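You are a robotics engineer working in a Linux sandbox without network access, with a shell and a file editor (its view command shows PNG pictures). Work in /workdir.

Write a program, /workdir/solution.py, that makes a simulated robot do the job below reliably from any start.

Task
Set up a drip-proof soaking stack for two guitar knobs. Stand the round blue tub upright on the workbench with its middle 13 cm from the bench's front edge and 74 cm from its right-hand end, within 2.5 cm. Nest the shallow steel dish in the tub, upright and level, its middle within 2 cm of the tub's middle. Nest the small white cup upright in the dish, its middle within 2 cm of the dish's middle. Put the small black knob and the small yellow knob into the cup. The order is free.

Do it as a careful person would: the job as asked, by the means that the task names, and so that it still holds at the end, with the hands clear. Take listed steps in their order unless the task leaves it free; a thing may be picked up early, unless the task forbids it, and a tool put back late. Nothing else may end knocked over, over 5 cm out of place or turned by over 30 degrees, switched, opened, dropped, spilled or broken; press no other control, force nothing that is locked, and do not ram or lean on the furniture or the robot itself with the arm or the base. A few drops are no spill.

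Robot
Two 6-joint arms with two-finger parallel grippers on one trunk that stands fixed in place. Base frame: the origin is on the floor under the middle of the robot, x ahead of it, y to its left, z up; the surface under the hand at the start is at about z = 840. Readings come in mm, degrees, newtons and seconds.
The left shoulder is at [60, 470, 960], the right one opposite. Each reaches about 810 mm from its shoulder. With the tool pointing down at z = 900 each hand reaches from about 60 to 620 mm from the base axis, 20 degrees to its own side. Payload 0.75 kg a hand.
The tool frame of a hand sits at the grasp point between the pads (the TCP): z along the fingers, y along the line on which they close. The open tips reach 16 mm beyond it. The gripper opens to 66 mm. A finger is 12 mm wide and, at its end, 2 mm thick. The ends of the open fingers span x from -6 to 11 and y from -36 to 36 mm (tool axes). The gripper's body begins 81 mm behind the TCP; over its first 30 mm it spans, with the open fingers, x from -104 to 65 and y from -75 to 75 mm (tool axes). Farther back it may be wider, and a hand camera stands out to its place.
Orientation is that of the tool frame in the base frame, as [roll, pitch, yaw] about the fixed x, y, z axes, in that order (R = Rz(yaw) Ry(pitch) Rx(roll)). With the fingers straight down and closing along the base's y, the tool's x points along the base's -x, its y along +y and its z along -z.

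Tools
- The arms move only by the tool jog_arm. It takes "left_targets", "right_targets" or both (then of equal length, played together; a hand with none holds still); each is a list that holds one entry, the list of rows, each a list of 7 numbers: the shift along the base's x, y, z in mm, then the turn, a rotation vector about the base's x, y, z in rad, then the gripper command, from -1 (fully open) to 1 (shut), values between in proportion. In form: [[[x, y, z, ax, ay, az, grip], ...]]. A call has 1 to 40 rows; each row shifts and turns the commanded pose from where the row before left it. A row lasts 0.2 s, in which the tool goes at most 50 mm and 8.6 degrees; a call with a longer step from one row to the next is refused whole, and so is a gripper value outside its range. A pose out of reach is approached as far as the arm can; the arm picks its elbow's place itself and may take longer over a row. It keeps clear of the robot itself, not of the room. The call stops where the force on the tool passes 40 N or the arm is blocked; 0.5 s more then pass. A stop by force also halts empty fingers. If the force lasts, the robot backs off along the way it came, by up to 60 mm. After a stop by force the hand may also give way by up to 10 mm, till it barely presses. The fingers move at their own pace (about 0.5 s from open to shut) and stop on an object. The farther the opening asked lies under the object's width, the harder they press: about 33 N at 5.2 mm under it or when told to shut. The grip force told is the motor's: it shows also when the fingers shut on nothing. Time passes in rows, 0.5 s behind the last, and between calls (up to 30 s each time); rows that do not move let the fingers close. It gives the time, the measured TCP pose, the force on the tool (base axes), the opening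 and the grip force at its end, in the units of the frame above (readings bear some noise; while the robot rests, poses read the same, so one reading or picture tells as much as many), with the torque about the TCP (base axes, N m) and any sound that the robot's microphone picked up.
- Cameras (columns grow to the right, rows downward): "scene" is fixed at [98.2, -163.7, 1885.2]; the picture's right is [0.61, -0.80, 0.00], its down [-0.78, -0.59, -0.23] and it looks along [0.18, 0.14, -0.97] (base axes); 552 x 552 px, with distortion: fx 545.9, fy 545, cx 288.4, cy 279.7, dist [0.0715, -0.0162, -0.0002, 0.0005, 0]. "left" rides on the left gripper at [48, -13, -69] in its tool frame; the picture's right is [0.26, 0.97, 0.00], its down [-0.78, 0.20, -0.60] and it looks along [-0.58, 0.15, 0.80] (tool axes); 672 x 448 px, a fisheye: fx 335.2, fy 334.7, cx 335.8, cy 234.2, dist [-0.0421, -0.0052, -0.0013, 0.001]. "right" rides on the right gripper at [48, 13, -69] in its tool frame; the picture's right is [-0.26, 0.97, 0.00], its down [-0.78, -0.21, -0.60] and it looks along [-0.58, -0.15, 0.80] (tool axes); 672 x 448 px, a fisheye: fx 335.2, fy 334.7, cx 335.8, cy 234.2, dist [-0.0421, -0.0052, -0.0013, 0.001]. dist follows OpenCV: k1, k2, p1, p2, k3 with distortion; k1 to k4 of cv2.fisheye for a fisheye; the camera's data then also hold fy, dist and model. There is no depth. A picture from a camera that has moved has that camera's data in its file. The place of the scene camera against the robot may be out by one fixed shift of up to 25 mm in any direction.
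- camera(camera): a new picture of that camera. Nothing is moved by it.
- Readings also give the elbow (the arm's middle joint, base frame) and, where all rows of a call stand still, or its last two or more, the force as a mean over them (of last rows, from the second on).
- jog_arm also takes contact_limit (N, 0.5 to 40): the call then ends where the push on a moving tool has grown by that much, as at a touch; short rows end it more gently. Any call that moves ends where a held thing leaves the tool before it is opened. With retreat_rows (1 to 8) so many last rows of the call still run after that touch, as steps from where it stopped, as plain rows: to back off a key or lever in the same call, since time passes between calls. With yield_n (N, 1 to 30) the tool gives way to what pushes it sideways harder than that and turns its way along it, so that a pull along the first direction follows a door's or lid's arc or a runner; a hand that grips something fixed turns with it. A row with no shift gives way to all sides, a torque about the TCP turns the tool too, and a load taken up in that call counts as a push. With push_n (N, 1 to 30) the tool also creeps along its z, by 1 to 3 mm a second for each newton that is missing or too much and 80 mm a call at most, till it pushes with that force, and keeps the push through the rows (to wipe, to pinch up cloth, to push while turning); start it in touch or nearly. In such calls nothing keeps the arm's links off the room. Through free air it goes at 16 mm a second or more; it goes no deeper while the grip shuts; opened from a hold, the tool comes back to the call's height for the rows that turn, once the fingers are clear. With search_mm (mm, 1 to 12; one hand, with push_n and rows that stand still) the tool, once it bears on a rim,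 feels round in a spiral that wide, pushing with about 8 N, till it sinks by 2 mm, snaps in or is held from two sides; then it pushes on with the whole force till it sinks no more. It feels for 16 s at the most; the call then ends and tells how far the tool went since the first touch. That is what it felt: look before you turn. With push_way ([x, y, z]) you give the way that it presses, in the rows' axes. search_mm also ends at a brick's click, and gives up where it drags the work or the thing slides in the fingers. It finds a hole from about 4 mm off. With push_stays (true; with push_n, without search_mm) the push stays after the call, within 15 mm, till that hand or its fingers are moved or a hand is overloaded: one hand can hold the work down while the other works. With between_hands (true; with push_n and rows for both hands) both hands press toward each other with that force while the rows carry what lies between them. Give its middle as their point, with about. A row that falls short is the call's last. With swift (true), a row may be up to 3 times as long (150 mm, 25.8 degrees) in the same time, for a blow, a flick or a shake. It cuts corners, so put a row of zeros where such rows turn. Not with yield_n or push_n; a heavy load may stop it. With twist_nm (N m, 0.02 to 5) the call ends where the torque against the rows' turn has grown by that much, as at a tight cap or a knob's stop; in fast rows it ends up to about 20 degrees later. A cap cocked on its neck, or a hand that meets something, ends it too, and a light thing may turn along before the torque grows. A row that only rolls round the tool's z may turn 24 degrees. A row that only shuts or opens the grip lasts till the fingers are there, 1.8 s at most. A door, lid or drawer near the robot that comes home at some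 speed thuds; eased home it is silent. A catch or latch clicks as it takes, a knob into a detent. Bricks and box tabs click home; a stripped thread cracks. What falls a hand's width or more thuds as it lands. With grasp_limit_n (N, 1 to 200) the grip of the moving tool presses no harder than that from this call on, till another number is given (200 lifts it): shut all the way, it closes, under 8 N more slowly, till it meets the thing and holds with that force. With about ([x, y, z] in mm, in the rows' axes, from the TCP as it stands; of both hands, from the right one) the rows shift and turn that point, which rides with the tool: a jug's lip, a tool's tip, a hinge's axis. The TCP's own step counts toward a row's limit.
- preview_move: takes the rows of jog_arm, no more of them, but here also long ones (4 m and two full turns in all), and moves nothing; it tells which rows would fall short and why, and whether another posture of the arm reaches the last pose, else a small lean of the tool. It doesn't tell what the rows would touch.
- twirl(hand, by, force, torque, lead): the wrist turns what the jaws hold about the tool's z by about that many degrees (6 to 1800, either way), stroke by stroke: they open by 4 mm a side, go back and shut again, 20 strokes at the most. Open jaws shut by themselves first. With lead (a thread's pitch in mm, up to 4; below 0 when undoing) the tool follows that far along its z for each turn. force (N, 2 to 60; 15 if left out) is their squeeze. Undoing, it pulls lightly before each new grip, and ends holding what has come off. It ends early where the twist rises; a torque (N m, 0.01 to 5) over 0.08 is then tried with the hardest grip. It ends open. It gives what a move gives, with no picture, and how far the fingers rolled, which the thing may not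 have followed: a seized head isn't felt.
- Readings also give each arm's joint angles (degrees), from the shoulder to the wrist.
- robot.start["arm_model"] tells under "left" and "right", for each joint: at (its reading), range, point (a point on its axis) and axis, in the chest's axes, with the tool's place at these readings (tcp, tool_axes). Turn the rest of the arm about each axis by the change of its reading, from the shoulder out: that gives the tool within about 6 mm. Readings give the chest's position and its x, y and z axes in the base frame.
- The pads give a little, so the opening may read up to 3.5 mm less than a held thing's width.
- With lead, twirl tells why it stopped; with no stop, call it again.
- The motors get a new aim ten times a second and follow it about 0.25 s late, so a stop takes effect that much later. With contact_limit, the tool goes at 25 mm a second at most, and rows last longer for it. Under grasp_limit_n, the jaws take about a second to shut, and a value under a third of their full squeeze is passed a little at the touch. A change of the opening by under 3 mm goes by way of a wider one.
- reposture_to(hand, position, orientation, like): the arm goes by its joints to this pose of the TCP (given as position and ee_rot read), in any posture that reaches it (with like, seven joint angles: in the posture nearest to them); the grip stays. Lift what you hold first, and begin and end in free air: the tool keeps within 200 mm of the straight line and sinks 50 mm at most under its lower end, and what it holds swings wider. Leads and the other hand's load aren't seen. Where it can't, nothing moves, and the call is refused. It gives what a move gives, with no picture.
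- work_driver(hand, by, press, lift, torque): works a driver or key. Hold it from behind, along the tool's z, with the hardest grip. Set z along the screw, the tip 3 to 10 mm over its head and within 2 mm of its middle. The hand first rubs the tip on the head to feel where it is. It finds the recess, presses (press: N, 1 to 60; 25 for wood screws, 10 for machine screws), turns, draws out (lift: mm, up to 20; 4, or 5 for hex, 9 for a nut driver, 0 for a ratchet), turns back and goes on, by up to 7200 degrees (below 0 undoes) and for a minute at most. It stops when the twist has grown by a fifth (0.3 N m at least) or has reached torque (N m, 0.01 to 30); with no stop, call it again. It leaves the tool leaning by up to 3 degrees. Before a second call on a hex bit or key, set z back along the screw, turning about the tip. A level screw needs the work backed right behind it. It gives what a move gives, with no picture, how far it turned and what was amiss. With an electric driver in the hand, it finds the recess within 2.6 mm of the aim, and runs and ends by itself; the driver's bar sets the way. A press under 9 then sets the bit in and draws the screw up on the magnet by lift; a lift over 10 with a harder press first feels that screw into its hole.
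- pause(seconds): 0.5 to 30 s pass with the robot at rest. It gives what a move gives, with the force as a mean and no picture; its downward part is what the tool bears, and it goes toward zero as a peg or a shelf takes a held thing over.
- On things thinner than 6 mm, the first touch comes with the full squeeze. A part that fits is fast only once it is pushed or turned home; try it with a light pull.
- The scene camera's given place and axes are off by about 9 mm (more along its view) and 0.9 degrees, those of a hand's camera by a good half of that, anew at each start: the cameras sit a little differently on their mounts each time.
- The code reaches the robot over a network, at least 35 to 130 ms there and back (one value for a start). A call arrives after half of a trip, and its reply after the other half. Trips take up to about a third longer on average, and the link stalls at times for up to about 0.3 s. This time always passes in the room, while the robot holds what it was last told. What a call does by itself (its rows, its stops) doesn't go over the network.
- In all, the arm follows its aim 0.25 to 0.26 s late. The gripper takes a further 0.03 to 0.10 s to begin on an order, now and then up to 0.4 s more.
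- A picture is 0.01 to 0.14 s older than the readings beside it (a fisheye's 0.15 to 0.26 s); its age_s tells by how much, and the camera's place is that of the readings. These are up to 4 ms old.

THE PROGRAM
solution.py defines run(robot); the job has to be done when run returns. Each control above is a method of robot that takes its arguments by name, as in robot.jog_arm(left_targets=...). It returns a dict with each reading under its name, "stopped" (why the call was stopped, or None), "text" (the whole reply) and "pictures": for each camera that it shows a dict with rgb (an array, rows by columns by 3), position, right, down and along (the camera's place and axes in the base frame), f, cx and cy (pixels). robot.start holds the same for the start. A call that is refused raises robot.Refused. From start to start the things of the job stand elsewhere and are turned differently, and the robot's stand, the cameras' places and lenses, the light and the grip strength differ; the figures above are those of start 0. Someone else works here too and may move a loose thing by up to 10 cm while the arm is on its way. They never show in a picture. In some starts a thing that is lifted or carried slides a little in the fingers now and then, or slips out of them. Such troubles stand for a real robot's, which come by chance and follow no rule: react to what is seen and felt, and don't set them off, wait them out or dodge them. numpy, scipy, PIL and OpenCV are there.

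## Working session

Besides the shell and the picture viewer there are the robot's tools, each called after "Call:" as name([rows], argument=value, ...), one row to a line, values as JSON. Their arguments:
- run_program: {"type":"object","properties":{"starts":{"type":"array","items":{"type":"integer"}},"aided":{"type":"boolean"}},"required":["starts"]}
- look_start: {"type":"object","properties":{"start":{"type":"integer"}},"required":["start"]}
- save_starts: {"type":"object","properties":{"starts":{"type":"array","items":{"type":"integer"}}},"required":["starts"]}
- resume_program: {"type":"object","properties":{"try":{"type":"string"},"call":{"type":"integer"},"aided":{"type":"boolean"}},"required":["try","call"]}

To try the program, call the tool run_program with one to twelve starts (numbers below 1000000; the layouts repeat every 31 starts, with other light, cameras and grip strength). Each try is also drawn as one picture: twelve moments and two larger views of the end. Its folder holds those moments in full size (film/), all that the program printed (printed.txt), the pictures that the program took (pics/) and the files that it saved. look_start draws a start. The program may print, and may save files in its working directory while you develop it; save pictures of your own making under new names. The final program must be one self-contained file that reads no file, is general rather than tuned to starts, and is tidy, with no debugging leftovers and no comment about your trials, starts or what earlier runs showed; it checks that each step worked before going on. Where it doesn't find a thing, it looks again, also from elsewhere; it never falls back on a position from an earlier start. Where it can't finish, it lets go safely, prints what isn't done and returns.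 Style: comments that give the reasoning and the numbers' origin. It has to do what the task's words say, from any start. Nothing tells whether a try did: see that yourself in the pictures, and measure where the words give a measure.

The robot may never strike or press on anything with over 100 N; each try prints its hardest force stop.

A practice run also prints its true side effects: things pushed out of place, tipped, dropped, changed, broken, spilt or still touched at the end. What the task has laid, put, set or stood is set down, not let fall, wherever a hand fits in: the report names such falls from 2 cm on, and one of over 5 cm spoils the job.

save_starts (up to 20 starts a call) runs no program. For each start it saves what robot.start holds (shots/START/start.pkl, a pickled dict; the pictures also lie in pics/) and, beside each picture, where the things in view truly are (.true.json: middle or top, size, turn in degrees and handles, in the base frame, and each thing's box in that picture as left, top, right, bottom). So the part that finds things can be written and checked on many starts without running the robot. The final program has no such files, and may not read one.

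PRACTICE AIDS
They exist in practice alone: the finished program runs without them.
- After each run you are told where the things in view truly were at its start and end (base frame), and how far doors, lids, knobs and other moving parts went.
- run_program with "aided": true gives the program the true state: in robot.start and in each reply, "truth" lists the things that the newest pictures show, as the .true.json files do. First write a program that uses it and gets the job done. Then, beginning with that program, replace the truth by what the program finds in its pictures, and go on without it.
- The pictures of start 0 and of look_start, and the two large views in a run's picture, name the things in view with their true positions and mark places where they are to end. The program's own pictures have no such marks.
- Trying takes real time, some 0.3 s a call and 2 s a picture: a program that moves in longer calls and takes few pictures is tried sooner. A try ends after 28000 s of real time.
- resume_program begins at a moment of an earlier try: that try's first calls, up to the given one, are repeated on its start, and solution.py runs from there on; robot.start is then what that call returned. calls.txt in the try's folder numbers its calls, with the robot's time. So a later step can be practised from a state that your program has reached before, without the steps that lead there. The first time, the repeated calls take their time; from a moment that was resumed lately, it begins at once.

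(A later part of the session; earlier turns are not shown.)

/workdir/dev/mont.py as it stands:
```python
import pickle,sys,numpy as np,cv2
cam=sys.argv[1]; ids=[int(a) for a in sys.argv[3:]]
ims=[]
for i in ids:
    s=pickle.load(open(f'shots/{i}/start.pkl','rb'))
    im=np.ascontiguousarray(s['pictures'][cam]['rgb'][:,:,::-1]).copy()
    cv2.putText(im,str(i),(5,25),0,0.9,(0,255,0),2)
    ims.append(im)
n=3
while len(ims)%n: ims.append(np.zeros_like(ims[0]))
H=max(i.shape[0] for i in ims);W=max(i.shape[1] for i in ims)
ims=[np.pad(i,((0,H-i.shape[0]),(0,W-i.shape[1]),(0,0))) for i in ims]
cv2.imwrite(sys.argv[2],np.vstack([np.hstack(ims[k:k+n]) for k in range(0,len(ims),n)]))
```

View /workdir/dev/m1.png

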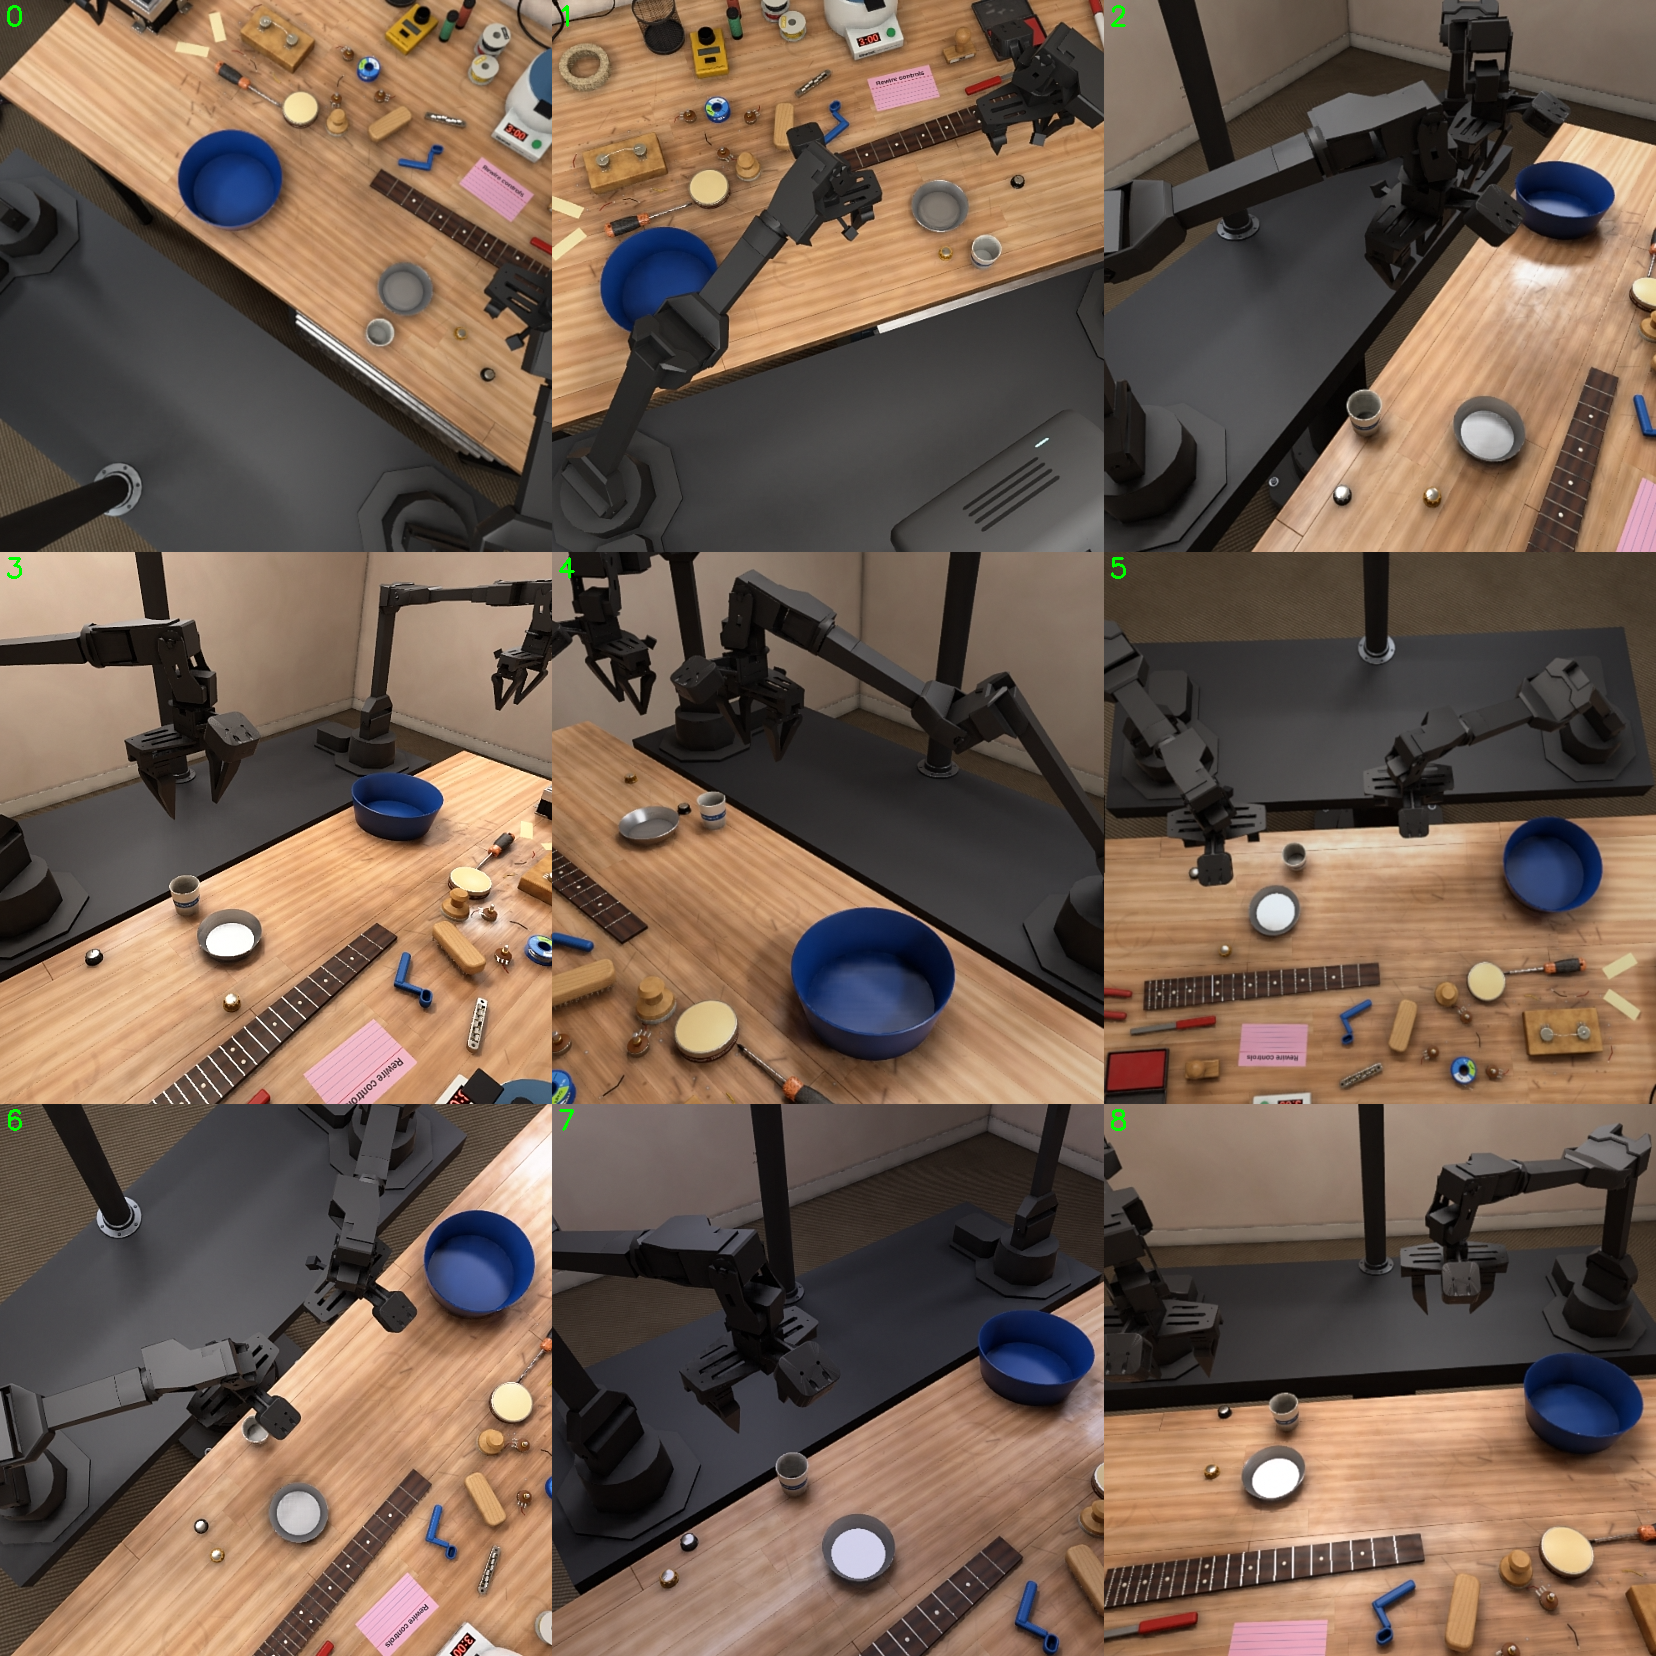

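View /workdir/dev/m2.png

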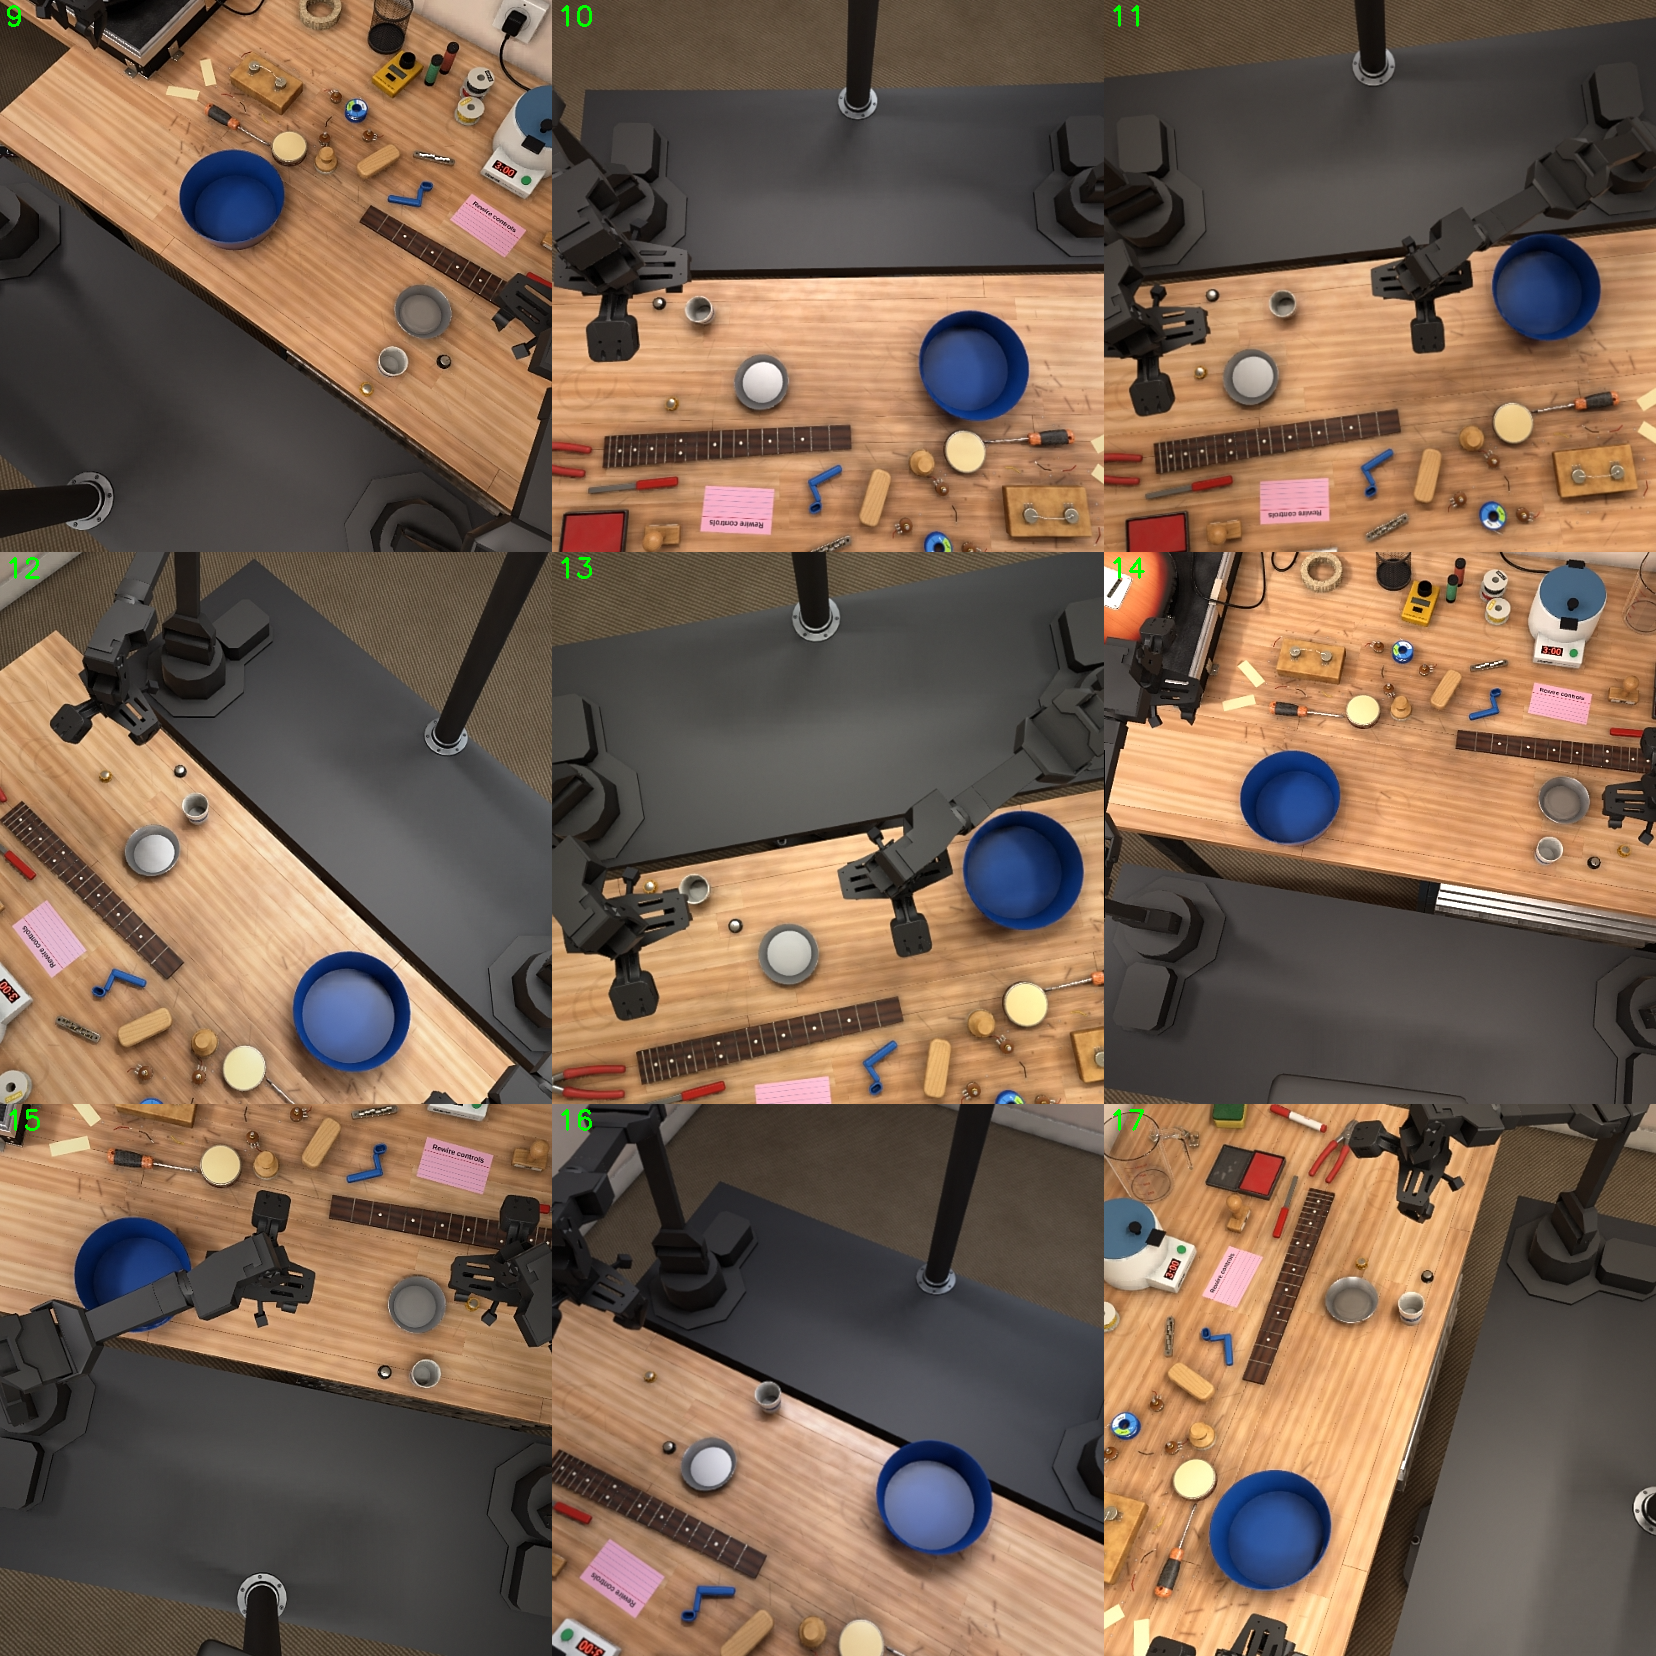

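```bash
cd /workdir; python3 dev/mont.py right dev/m1.png 0 1 2 3 4 5 6 7 8;python3 dev/mont.py left dev/m2.png 0 1 2 3 4 5 6 7 8
```

```text
(no output)
```

View /workdir/dev/m1.png

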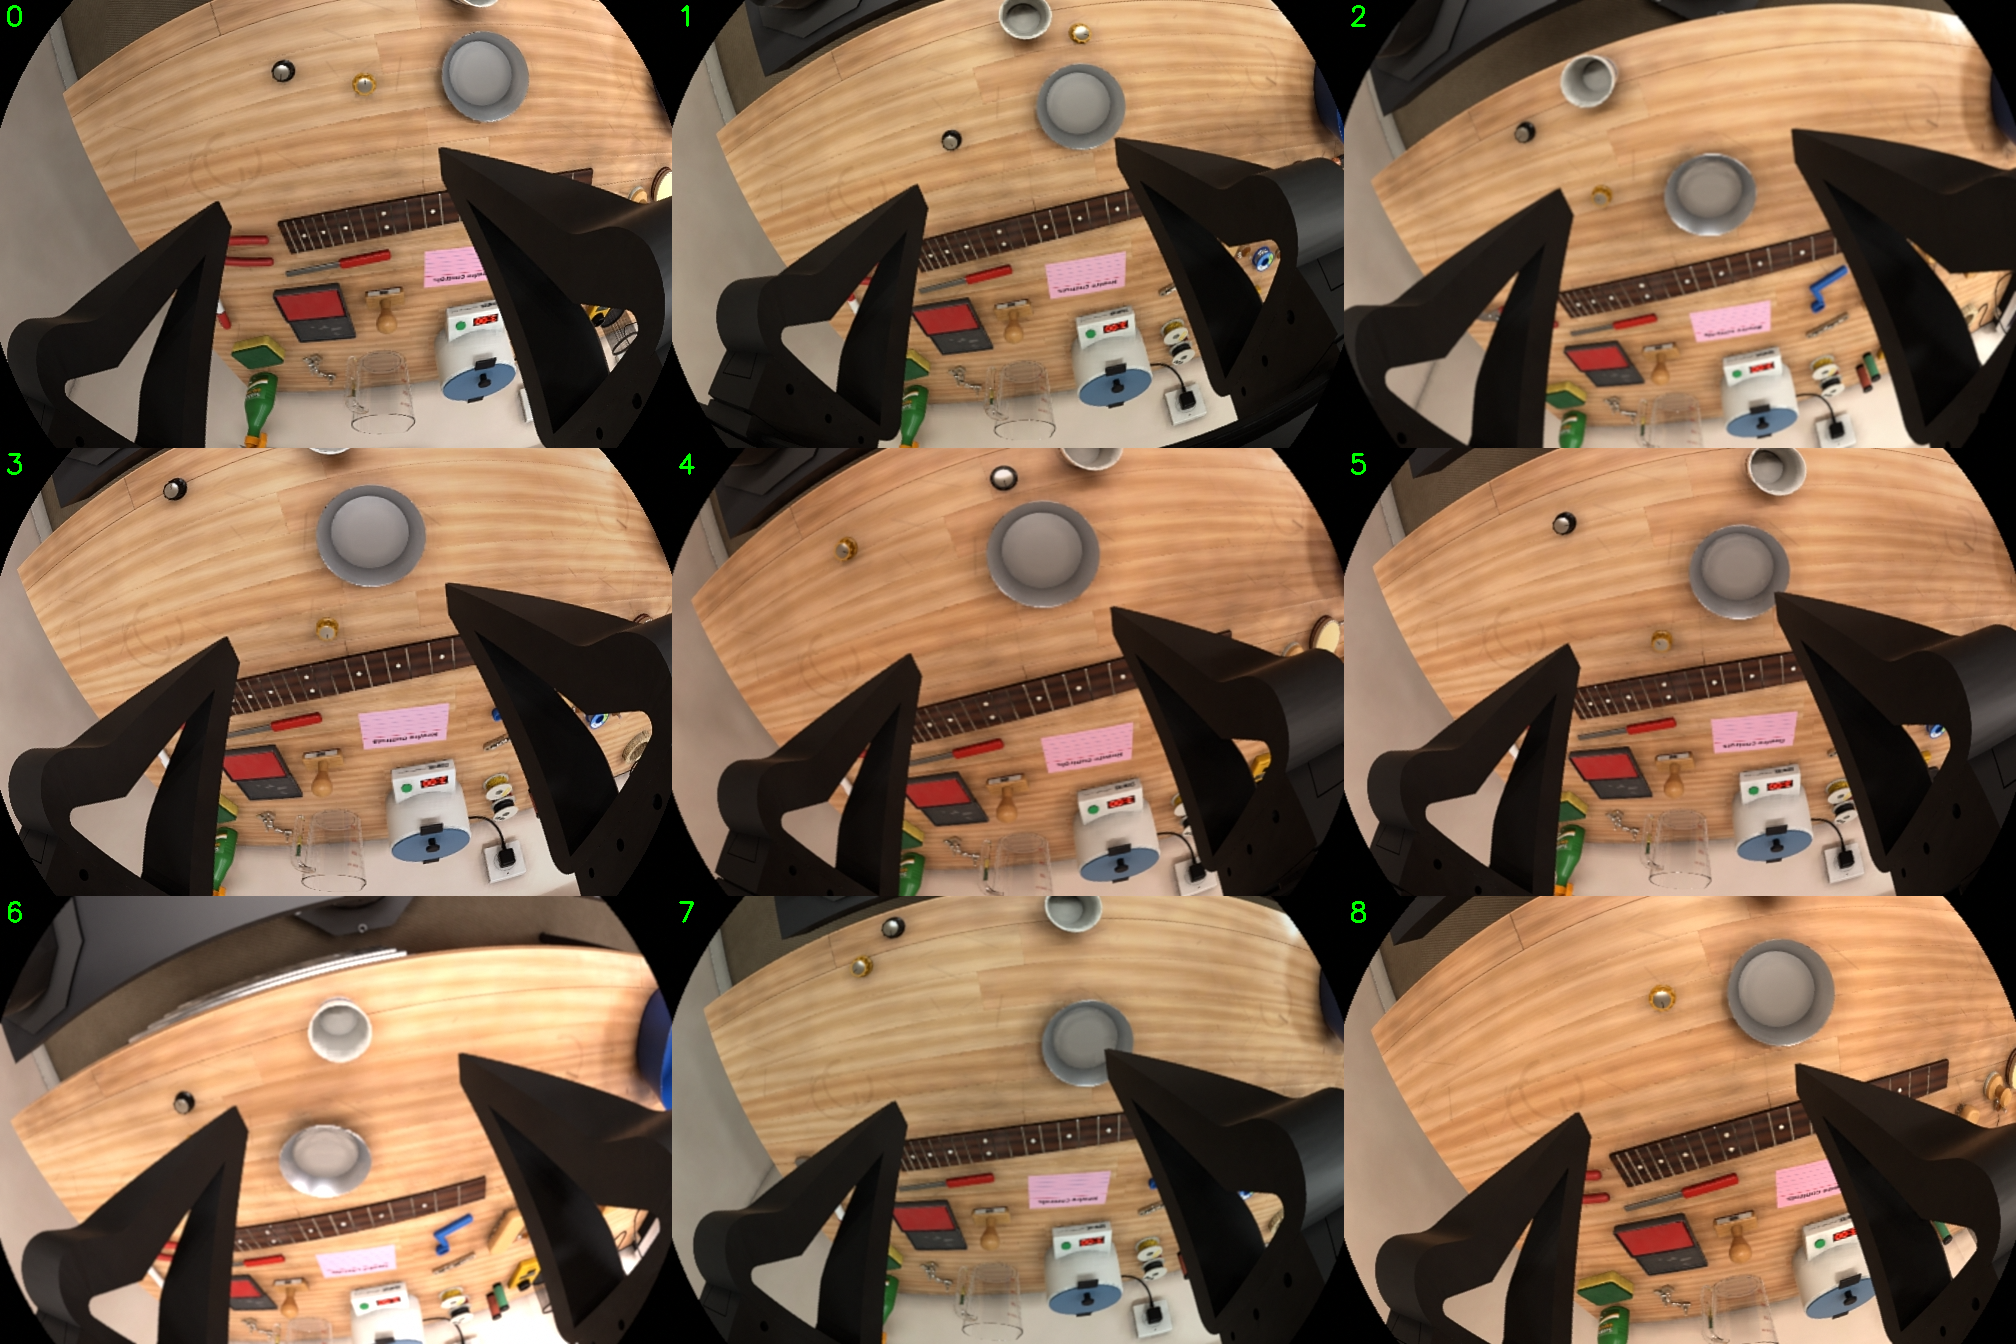

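View /workdir/dev/m2.png

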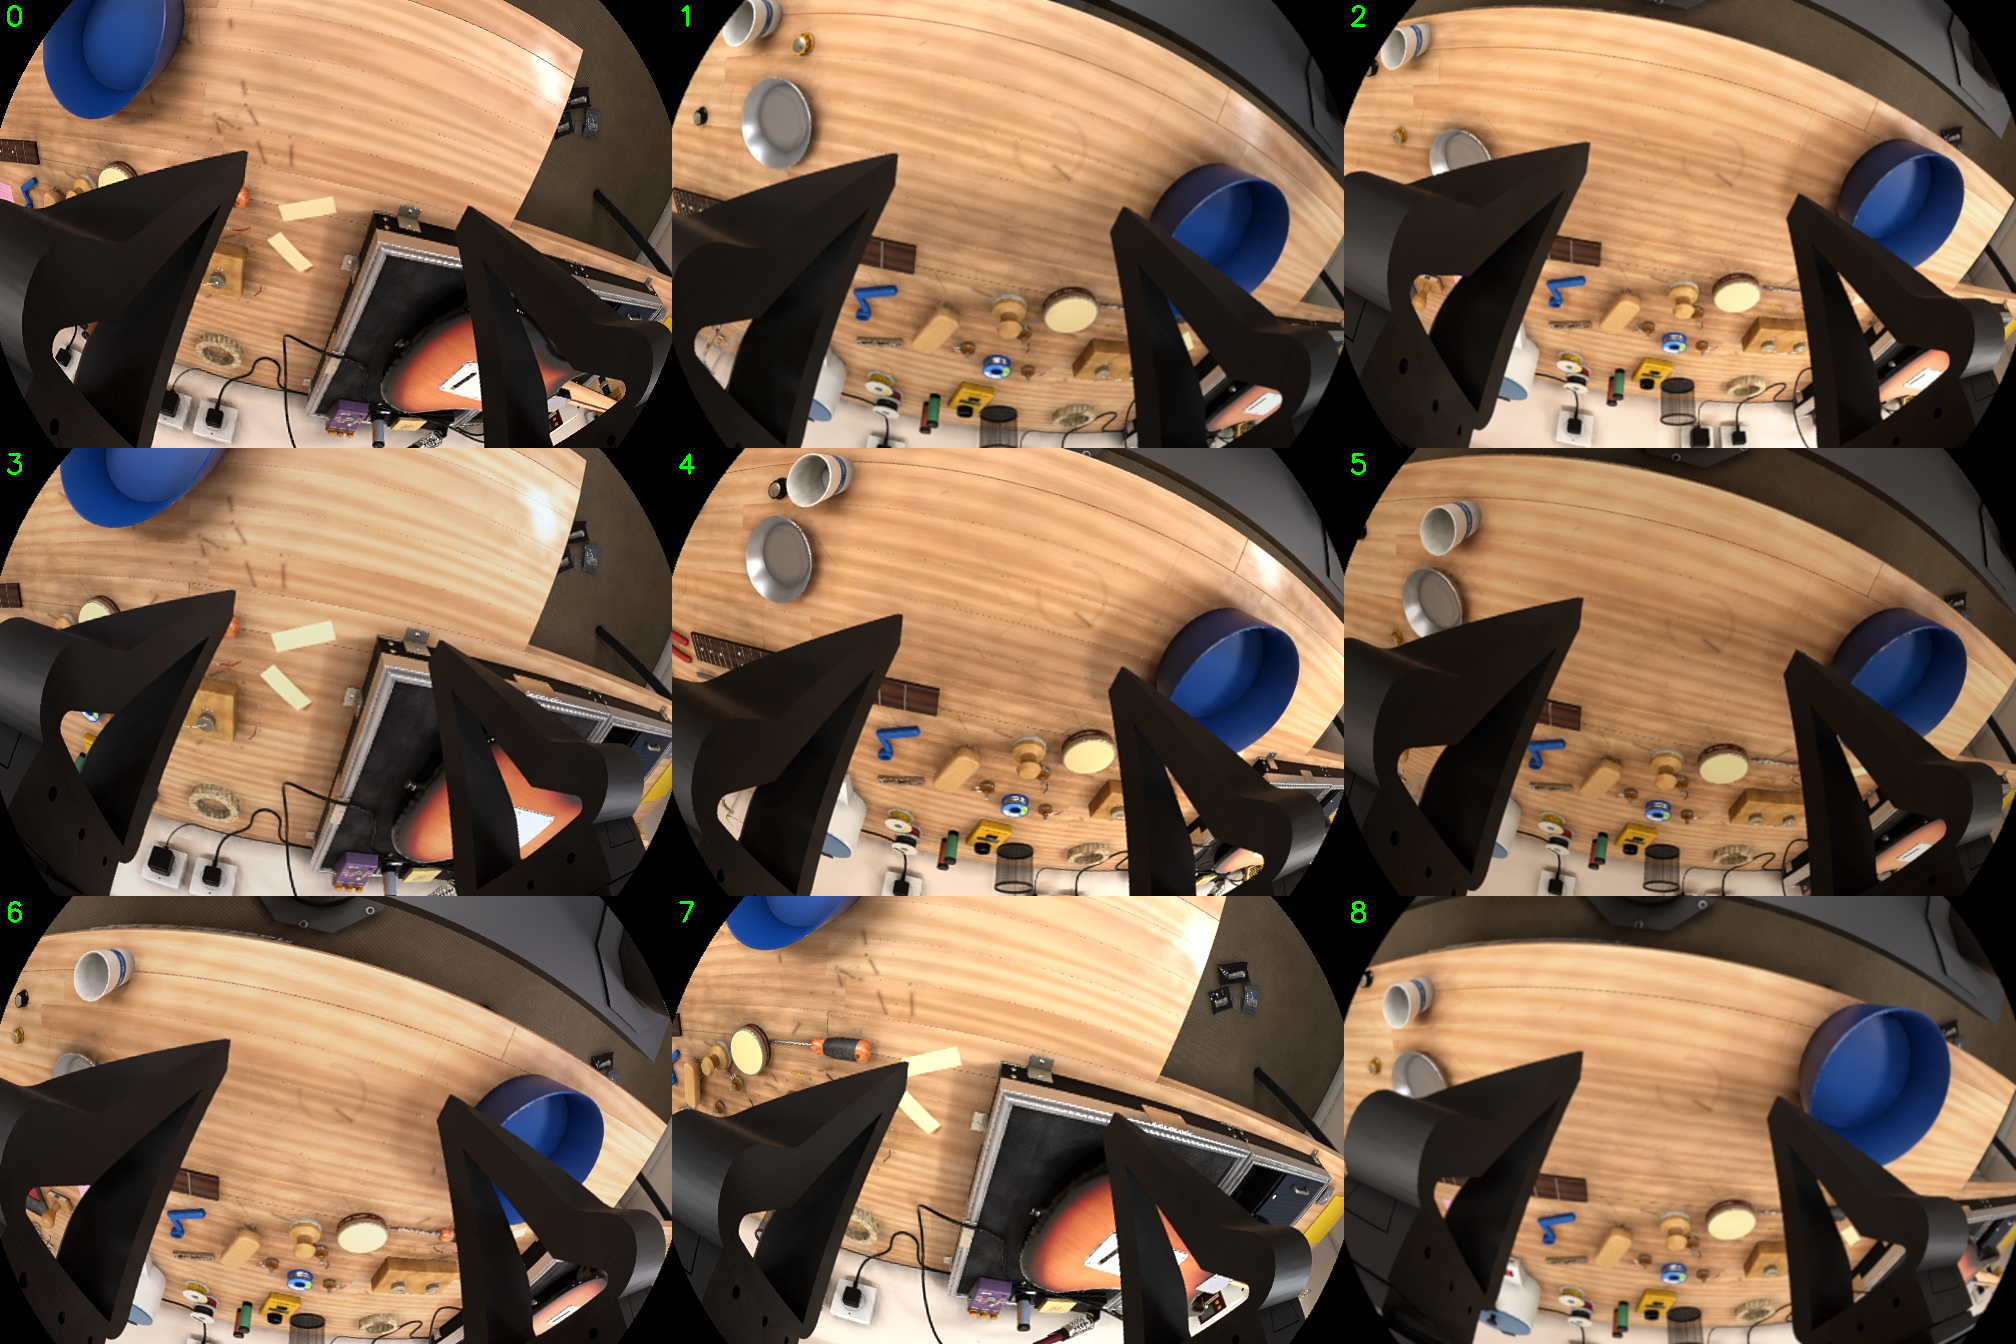

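Call:
save_starts(starts=[20,21,22,23,24,25,26,27,28,29,30,31,32,33,34,35,36,37,38,39])

```text
shots/20: start.pkl, pics/000_scene.true.json, pics/000_right.true.json, pics/000_left.true.json
shots/21: start.pkl, pics/000_scene.true.json, pics/000_right.true.json, pics/000_left.true.json
shots/22: start.pkl, pics/000_scene.true.json, pics/000_right.true.json, pics/000_left.true.json
shots/23: start.pkl, pics/000_scene.true.json, pics/000_right.true.json, pics/000_left.true.json
shots/24: start.pkl, pics/000_scene.true.json, pics/000_right.true.json, pics/000_left.true.json
shots/25: start.pkl, pics/000_scene.true.json, pics/000_right.true.json, pics/000_left.true.json
shots/26: start.pkl, pics/000_scene.true.json, pics/000_right.true.json, pics/000_left.true.json
shots/27: start.pkl, pics/000_scene.true.json, pics/000_right.true.json, pics/000_left.true.json
shots/28: start.pkl, pics/000_scene.true.json, pics/000_right.true.json, pics/000_left.true.json
shots/29: start.pkl, pics/000_scene.true.json, pics/000_right.true.json, pics/000_left.true.json
shots/30: start.pkl, pics/000_scene.true.json, pics/000_right.true.json, pics/000_left.true.json
shots/31: start.pkl, pics/000_scene.true.json, pics/000_right.true.json, pics/000_left.true.json
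shots/32: start.pkl, pics/000_scene.true.json, pics/000_right.true.json, pics/000_left.true.json
shots/33: start.pkl, pics/000_scene.true.json, pics/000_right.true.json, pics/000_left.true.json
shots/34: start.pkl, pics/000_scene.true.json, pics/000_right.true.json, pics/000_left.true.json
shots/35: start.pkl, pics/000_scene.true.json, pics/000_right.true.json, pics/000_left.true.json
shots/36: start.pkl, pics/000_scene.true.json, pics/000_right.true.json, pics/000_left.true.json
shots/37: start.pkl, pics/000_scene.true.json, pics/000_right.true.json, pics/000_left.true.json
shots/38: start.pkl, pics/000_scene.true.json, pics/000_right.true.json, pics/000_left.true.json
shots/39: start.pkl, pics/000_scene.true.json, pics/000_right.true.json, pics/000_left.true.json
```

```bash
cd /workdir; cat > dev/summ2.py <<'E'
import pickle,json,sys,glob,numpy as np
from scipy.spatial.transform import Rotation as Ro
np.set_printoptions(precision=2,suppress=True,linewidth=200)
for i in sorted(int(p.split('/')[-1]) for p in glob.glob('shots/*')):
    s=pickle.load(open(f'shots/{i}/start.pkl','rb'))
    th={}
    for c in ('scene','right','left'):
        for t in json.load(open(f'shots/{i}/pics/000_{c}.true.json'))['things']:
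            th.setdefault(t['name'],[])
            p=t.get('centre',t.get('top'))
            if p not in th[t['name']]: th[t['name']].append(p)
    g=np.array(th['workbench front edge'][0][:2])
    rel=lambda n:[tuple((np.array(p[:2])-g).astype(int).tolist()) for p in th.get(n,[])]
    out=[]
    for h in('left','right'):
        R=Ro.from_euler('xyz',s[h+'_ee_rot'],degrees=True).as_matrix()
        p=s['pictures'][h]
        out.append((R.T@(p['position']-s[h+'_position'])).round(1).tolist()+(R.T@p['along']).round(3).tolist()+[p['f']])
    print(i,g,'tub',rel('plastic tub'),'dish',rel('steel parts dish'),'cup',rel('dosing cup'),'kn',rel('spare knob'),'fb',rel('spare fretboard'),out[1])
E
python3 dev/summ2.py; python3 - <<'E'
import json,glob
names={}
for f in glob.glob('/workdir/shots/*/pics/*.true.json'):
    for t in json.load(open(f))['things']:
        names.setdefault(t['name'],t)
for n,t in names.items(): print(t)
E
```

```text
0 [375. -20.] tub [(-8, 204)] dish [(25, -189)] cup [(-79, -197)] kn [(20, -322), (-15, -403)] fb [(195, -240)] [48.1, 12.6, -69.0, -0.578, -0.152, 0.802, 335.2]
1 [325. -20.] tub [(42, 324)] dish [(39, -191)] cup [(-77, -229)] kn [(-46, -171), (45, -350)] fb [(195, -240)] [50.0, 13.4, -67.1, -0.577, -0.154, 0.802, 335.2]
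2 [375.  30.] tub [(-13, 357)] dish [(68, -207)] cup [(-96, -286)] kn [(41, -332), (-65, -392)] fb [(195, -240)] [47.8, 12.3, -69.1, -0.576, -0.153, 0.803, 335.2]
3 [325. -20.] tub [(-25, 280)] dish [(31, -221)] cup [(-80, -233)] kn [(129, -289), (-77, -400)] fb [(195, -240)] [47.4, 12.8, -68.9, -0.576, -0.153, 0.803, 335.2]
4 [325. -20.] tub [(41, 312)] dish [(29, -220)] cup [(-65, -158)] kn [(-43, -409), (-51, -234)] fb [(195, -240)] [47.6, 13.1, -68.8, -0.578, -0.153, 0.802, 335.2]
5 [375. -20.] tub [(-7, 350)] dish [(51, -218)] cup [(-56, -174)] kn [(125, -318), (-40, -385)] fb [(195, -240)] [47.5, 12.5, -69.0, -0.578, -0.152, 0.802, 335.2]
6 [375.  30.] tub [(0, 346)] dish [(69, -210)] cup [(-84, -157)] kn [(15, -361), (-41, -345)] fb [(195, -240)] [48.2, 12.6, -69.3, -0.576, -0.153, 0.803, 335.2]
7 [325. -70.] tub [(-38, 291)] dish [(60, -191)] cup [(-93, -200)] kn [(-71, -425), (-104, -378)] fb [(195, -240)] [47.7, 12.8, -69.1, -0.576, -0.153, 0.803, 335.2]
8 [375.  30.] tub [(-45, 301)] dish [(41, -242)] cup [(-78, -228)] kn [(20, -350), (-111, -347)] fb [(195, -240)] [47.7, 12.5, -68.9, -0.577, -0.152, 0.803, 335.2]
9 [325. -70.] tub [(37, 204)] dish [(74, -211)] cup [(-45, -216)] kn [(-103, -207), (22, -292)] fb [(195, -240)] [48.4, 12.7, -68.9, -0.578, -0.152, 0.802, 335.2]
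10 [325. -20.] tub [(60, 216)] dish [(83, -180)] cup [(-54, -298)] kn [(120, -352), (-77, -390)] fb [(195, -240)] [48.1, 12.5, -68.9, -0.578, -0.153, 0.802, 335.2]
11 [325. -20.] tub [(-26, 288)] dish [(74, -279)] cup [(-53, -203)] kn [(54, -377), (-92, -344)] fb [(195, -240)] [47.3, 12.8, -68.1, -0.577, -0.153, 0.802, 335.2]
12 [325. -20.] tub [(21, 265)] dish [(65, -209)] cup [(-49, -208)] kn [(25, -399), (-88, -303)] fb [(195, -240)] [47.7, 12.7, -68.9, -0.575, -0.153, 0.804, 335.2]
13 [325.  30.] tub [(-10, 231)] dish [(59, -184)] cup [(-79, -320)] kn [(-100, -405), (-5, -269)] fb [(195, -240)] [48.4, 12.8, -68.7, -0.578, -0.153, 0.802, 335.2]
14 [375. -20.] tub [(-24, 301)] dish [(79, -247)] cup [(-41, -224)] kn [(-4, -380), (-39, -323)] fb [(195, -240)] [48.0, 13.2, -68.7, -0.577, -0.153, 0.802, 335.2]
15 [325.  30.] tub [(-22, 301)] dish [(38, -198)] cup [(-85, -232)] kn [(63, -300), (-92, -167)] fb [(195, -240)] [47.7, 12.9, -68.9, -0.578, -0.153, 0.802, 335.2]
16 [325. -20.] tub [(-51, 209)] dish [(73, -192)] cup [(-92, -155)] kn [(-32, -410), (78, -285)] fb [(195, -240)] [47.7, 12.5, -69.5, -0.576, -0.152, 0.803, 335.2]
17 [375. -20.] tub [(44, 255)] dish [(59, -225)] cup [(-60, -231)] kn [(69, -320), (-67, -328)] fb [(195, -240)] [47.8, 12.9, -68.7, -0.578, -0.153, 0.802, 335.2]
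18 [325. -70.] tub [(-21, 219)] dish [(79, -226)] cup [(-95, -156)] kn [(-15, -340), (-76, -405)] fb [(195, -240)] [47.8, 13.1, -68.7, -0.577, -0.153, 0.802, 335.2]
19 [325. -20.] tub [(18, 305)] dish [(66, -224)] cup [(-52, -188)] kn [(-16, -385), (-71, -401)] fb [(195, -240)] [48.1, 12.6, -68.9, -0.578, -0.152, 0.802, 335.2]
20 [325. -20.] tub [(7, 145)] dish [(68, -206)] cup [(-84, -225)] kn [(-8, -392), (-113, -293)] fb [(195, -240)] [47.6, 12.9, -68.9, -0.578, -0.152, 0.802, 335.2]
21 [325. -70.] tub [(-14, 198)] dish [(57, -224)] cup [(-93, -261)] kn [(-31, -244), (-14, -366)] fb [(195, -240)] [48.3, 12.9, -69.0, -0.577, -0.154, 0.802, 335.2]
22 [375. -20.] tub [(37, 220)] dish [(52, -210)] cup [(-56, -219)] kn [(22, -402), (-33, -341)] fb [(195, -240)] [47.5, 12.7, -68.8, -0.578, -0.154, 0.802, 335.2]
23 [375. -20.] tub [(20, 182)] dish [(50, -200)] cup [(-45, -182)] kn [(-111, -237), (59, -307)] fb [(195, -240)] [47.9, 12.4, -69.1, -0.577, -0.153, 0.802, 335.2]
24 [325. -20.] tub [(-48, 117)] dish [(84, -195)] cup [(-80, -182)] kn [(47, -409), (-37, -327)] fb [(195, -240)] [47.9, 12.6, -68.8, -0.577, -0.154, 0.802, 335.2]
25 [325. -20.] tub [(47, 308)] dish [(58, -207)] cup [(-94, -219)] kn [(-70, -287), (-109, -359)] fb [(195, -240)] [48.1, 12.9, -68.9, -0.577, -0.155, 0.802, 335.2]
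26 [325. -70.] tub [(-13, 317)] dish [(56, -211)] cup [(-62, -297)] kn [(79, -341), (-48, -404)] fb [(195, -240)] [47.9, 12.8, -69.2, -0.576, -0.154, 0.803, 335.2]
27 [325. -20.] tub [(-33, 101)] dish [(43, -223)] cup [(-95, -240)] kn [(86, -327), (-33, -414)] fb [(195, -240)] [48.1, 12.4, -69.1, -0.577, -0.154, 0.802, 335.2]
28 [375. -70.] tub [(-29, 171)] dish [(62, -241)] cup [(-93, -183)] kn [(52, -427), (-2, -343)] fb [(195, -240)] [48.1, 12.8, -69.0, -0.576, -0.153, 0.803, 335.2]
29 [325. -20.] tub [(-19, 309)] dish [(57, -195)] cup [(-78, -228)] kn [(53, -322), (-89, -399)] fb [(195, -240)] [48.3, 12.8, -68.9, -0.577, -0.153, 0.802, 335.2]
30 [375. -70.] tub [(12, 348)] dish [(68, -250)] cup [(-41, -262)] kn [(-98, -297), (-99, -375)] fb [(195, -240)] [47.6, 12.5, -69.3, -0.577, -0.155, 0.802, 335.2]
31 [375. -20.] tub [(-8, 204)] dish [(25, -189)] cup [(-79, -197)] kn [(20, -322), (-15, -403)] fb [(195, -240)] [47.7, 12.6, -69.0, -0.578, -0.152, 0.802, 335.2]
32 [325. -20.] tub [(42, 324)] dish [(39, -191)] cup [(-77, -229)] kn [(-46, -171), (45, -350)] fb [(195, -240)] [47.7, 12.5, -68.6, -0.576, -0.154, 0.803, 335.2]
33 [375.  30.] tub [(-13, 357)] dish [(68, -207)] cup [(-96, -286)] kn [(41, -332), (-65, -392)] fb [(195, -240)] [47.7, 12.3, -69.1, -0.578, -0.152, 0.802, 335.2]
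34 [325. -20.] tub [(-25, 280)] dish [(31, -221)] cup [(-80, -233)] kn [(129, -289), (-77, -400)] fb [(195, -240)] [48.0, 12.4, -68.8, -0.577, -0.154, 0.802, 335.2]
35 [325. -20.] tub [(41, 312)] dish [(29, -220)] cup [(-65, -158)] kn [(-43, -409), (-51, -234)] fb [(195, -240)] [47.6, 12.9, -68.8, -0.579, -0.154, 0.8, 335.2]
36 [375. -20.] tub [(-7, 350)] dish [(51, -218)] cup [(-56, -174)] kn [(125, -318), (-40, -385)] fb [(195, -240)] [48.1, 12.4, -69.1, -0.575, -0.155, 0.804, 335.2]
37 [375.  30.] tub [(0, 346)] dish [(69, -210)] cup [(-84, -157)] kn [(15, -361), (-41, -345)] fb [(195, -240)] [47.6, 12.9, -69.2, -0.577, -0.152, 0.803, 335.2]
38 [325. -70.] tub [(-38, 291)] dish [(60, -191)] cup [(-93, -200)] kn [(-71, -425), (-104, -378)] fb [(195, -240)] [47.3, 12.9, -69.1, -0.576, -0.152, 0.803, 335.2]
39 [375.  30.] tub [(-45, 301)] dish [(41, -242)] cup [(-78, -228)] kn [(20, -350), (-111, -347)] fb [(195, -240)] [47.3, 12.9, -68.7, -0.575, -0.152, 0.804, 335.2]
{'name': 'plastic tub', 'centre': [300.0, 260.0, 875.0], 'size': [200.0, 195.0, 71.0], 'yaw': 86.0, 'tilt': 0, 'foot_top_z': [840.0, 911.0], 'box': [352, 220, 444, 289]}
{'name': 'workbench front edge', 'top': [325.0, -20.0, 840.0], 'size': [1400.0, 240.0], 'yaw': -90.0}
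{'name': 'steel parts dish', 'centre': [356.0, -241.0, 852.0], 'size': [104.0, 101.0, 23.0], 'yaw': -90.0, 'tilt': 0, 'foot_top_z': [840.0, 863.0], 'box': [197, 357, 262, 408]}
{'name': 'floor tub', 'top': [300.0, 260.0, 844.0], 'size': [125.0, 125.0], 'yaw': 86.0}
{'name': 'dosing cup', 'centre': [245.0, -253.0, 868.0], 'size': [50.0, 49.0, 55.0], 'yaw': -91.0, 'tilt': 0, 'foot_top_z': [840.0, 895.0], 'box': [169, 323, 200, 365]}
{'name': 'parts dish', 'top': [356.0, -241.0, 844.0], 'size': [60.0, 60.0], 'yaw': -90.0}
{'name': 'spare knob', 'centre': [454.0, -309.0, 846.0], 'size': [22.0, 22.0, 13.0], 'yaw': -94.0, 'tilt': 0, 'foot_top_z': [840.0, 853.0], 'box': [223, 441, 241, 460]}
{'name': 'masking tape scrap', 'centre': [520.0, 455.0, 841.0], 'corners': [[546.0, 428.0, 840.0], [516.0, 492.0, 840.0], [494.0, 482.0, 840.0], [524.0, 418.0, 840.0]], 'top_z': 841.0, 'box': [520, 269, 533, 287]}
{'name': 'cross screwdriver', 'centre': [520.0, 300.0, 852.0], 'size': [163.0, 27.0, 25.0], 'yaw': -86.0, 'tilt': 0, 'foot_top_z': [840.0, 865.0], 'handles': [[517.0, 345.0, 852.0]], 'box': [475, 280, 515, 317]}
{'name': 'spare fretboard', 'centre': [520.0, -260.0, 843.0], 'size': [460.0, 56.0, 7.0], 'yaw': -88.0, 'tilt': 0, 'foot_top_z': [840.0, 847.0], 'box': [126, 371, 400, 570]}
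{'name': 'wiring jig', 'centre': [640.0, 315.0, 860.0], 'size': [140.0, 80.0, 40.0], 'yaw': -90.0, 'tilt': 0, 'foot_top_z': [840.0, 880.0], 'box': [517, 296, 578, 359]}
{'name': 'fret file', 'centre': [588.0, -430.0, 845.0], 'size': [160.0, 16.0, 11.0], 'yaw': -86.0, 'tilt': 0, 'foot_top_z': [840.0, 851.0], 'box': [231, 537, 270, 568]}
{'name': 'job card', 'centre': [635.0, -240.0, 840.0], 'corners': [[677.0, -179.0, 841.0], [601.0, -174.0, 840.0], [593.0, -301.0, 840.0], [668.0, -306.0, 840.0]], 'top_z': 841.0, 'box': [303, 467, 418, 569]}
{'name': 'polish tin', 'centre': [540.0, 180.0, 850.0], 'size': [74.0, 72.0, 20.0], 'yaw': -90.0, 'tilt': 0, 'foot_top_z': [840.0, 860.0], 'box': [448, 314, 492, 349]}
{'name': 'felt polishing pad', 'centre': [610.0, 150.0, 863.0], 'size': [48.0, 47.0, 47.0], 'yaw': -90.0, 'tilt': 0, 'foot_top_z': [840.0, 887.0], 'box': [480, 398, 519, 441]}
{'name': 'string winder', 'centre': [652.0, -29.0, 848.0], 'size': [84.0, 55.0, 16.0], 'yaw': -65.0, 'tilt': 0, 'foot_top_z': [840.0, 856.0], 'box': [385, 466, 428, 544]}
{'name': 'fret brush', 'centre': [665.0, 60.0, 857.0], 'size': [95.0, 36.0, 34.0], 'yaw': -20.0, 'tilt': 0, 'foot_top_z': [840.0, 874.0], 'box': [454, 438, 511, 517]}
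{'name': 'rubber stamp', 'centre': [720.0, -320.0, 879.0], 'size': [62.0, 32.0, 78.0], 'yaw': -90.0, 'tilt': 0, 'foot_top_z': [840.0, 918.0], 'handles': [[720.0, -320.0, 901.0]]}
{'name': 'used potentiometer', 'centre': [652.0, 133.0, 854.0], 'size': [24.0, 31.0, 28.0], 'yaw': -60.0, 'tilt': 0, 'foot_top_z': [840.0, 868.0], 'box': [215, 548, 230, 570]}
{'name': 'pliers', 'centre': [572.0, -550.0, 848.0], 'size': [173.0, 40.0, 16.0], 'yaw': -100.0, 'tilt': 1, 'foot_top_z': [838.0, 857.0], 'handles': [[587.0, -511.0, 847.0]]}
{'name': 'wire clipping', 'centre': [574.0, 320.0, 841.0], 'size': [33.0, 7.0, 2.0], 'yaw': -70.0, 'tilt': 0, 'foot_top_z': [840.0, 842.0]}
{'name': 'spring cavity cover', 'centre': [680.0, 725.0, 965.0], 'size': [149.0, 97.0, 2.0], 'yaw': -104.0, 'tilt': 8, 'foot_top_z': [953.0, 977.0]}
{'name': 'ground wire', 'centre': [697.0, 264.0, 886.0], 'moves': 'turns', 'axis': [-1.0, 0.0, 0.0], 'pivot': [695.0, 300.0, 881.0], 'now': 3.9, 'shut_open': [0.0, 12.0], 'box': [-2, 237, 23, 265]}
```

```bash
cd /workdir; cat > solution.py <<'E'
import numpy as np, pickle, time
from scipy.spatial.transform import Rotation as Ro
DOWN=np.diag([-1.,1,-1])
def run(robot):
    log=[('start',{},robot.start)]
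    st={'r':robot.start}
    def call(name,**k):
        t=time.time()
        r=getattr(robot,name)(**k)
        log.append((name,k,r))
        print(name,round(time.time()-t,2),list(r.get('pictures',{}).keys()),r.get('stopped'))
        if 'right_position' in r: st['r']=r
        return r
    def pose(h):
        r=st['r']; return np.array(r[h+'_position']),Ro.from_euler('xyz',r[h+'_ee_rot'],degrees=True).as_matrix()
    def move(h,p,R,g=-1,step=25,rest=2):
        p0,R0=pose(h)
        d=np.array(p)-p0; w=Ro.from_matrix(R@R0.T).as_rotvec()
        n=int(max(1,np.ceil(np.linalg.norm(d)/step),np.ceil(np.linalg.norm(w)/0.1)))
        rows=[list(d/n)+list(w/n)+[g]]*n+[[0,0,0,0,0,0,g]]*rest
        r=call('jog_arm',**{h+'_targets':[rows]})
        p1,R1=pose(h)
        print('  err',(p1-p).round(1),np.degrees(Ro.from_matrix(R1@R.T).as_rotvec()).round(2),'F',r[h+'_force'],'t',r['t'],'gap',r[h+'_finger_gap'])
        return r
    r=move('right',[300,-300,1100],DOWN)
    print(r['text']); print(r.keys())
    r=call('camera',camera='right'); print(r['text']); print(r.keys())
    for k in range(3): move('right',[300,-300,1100],DOWN)
    for d in ([1,0,0],[2,0,0],[4,0,0],[-4,0,0],[0,2,0],[0,4,0],[0,-4,0],[0,0,2],[0,0,4],[0,0,-4],[0,0,0],[0,0,0]):
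        move('right',pose('right')[0]+d,pose('right')[1])
    r=call('pause',seconds=1); print(r['text'])
    r=call('preview_move',right_targets=[[[0,500,-100,0,0,0,-1]]]); print(r['text'])
    for g in (0,0.5,1,-1):
        move('right',[300,-300,1000],DOWN,g=g,rest=5)
        call('camera',camera='right')
    pickle.dump(log,open('log.pkl','wb'))
E
```

```text
(no output)
```

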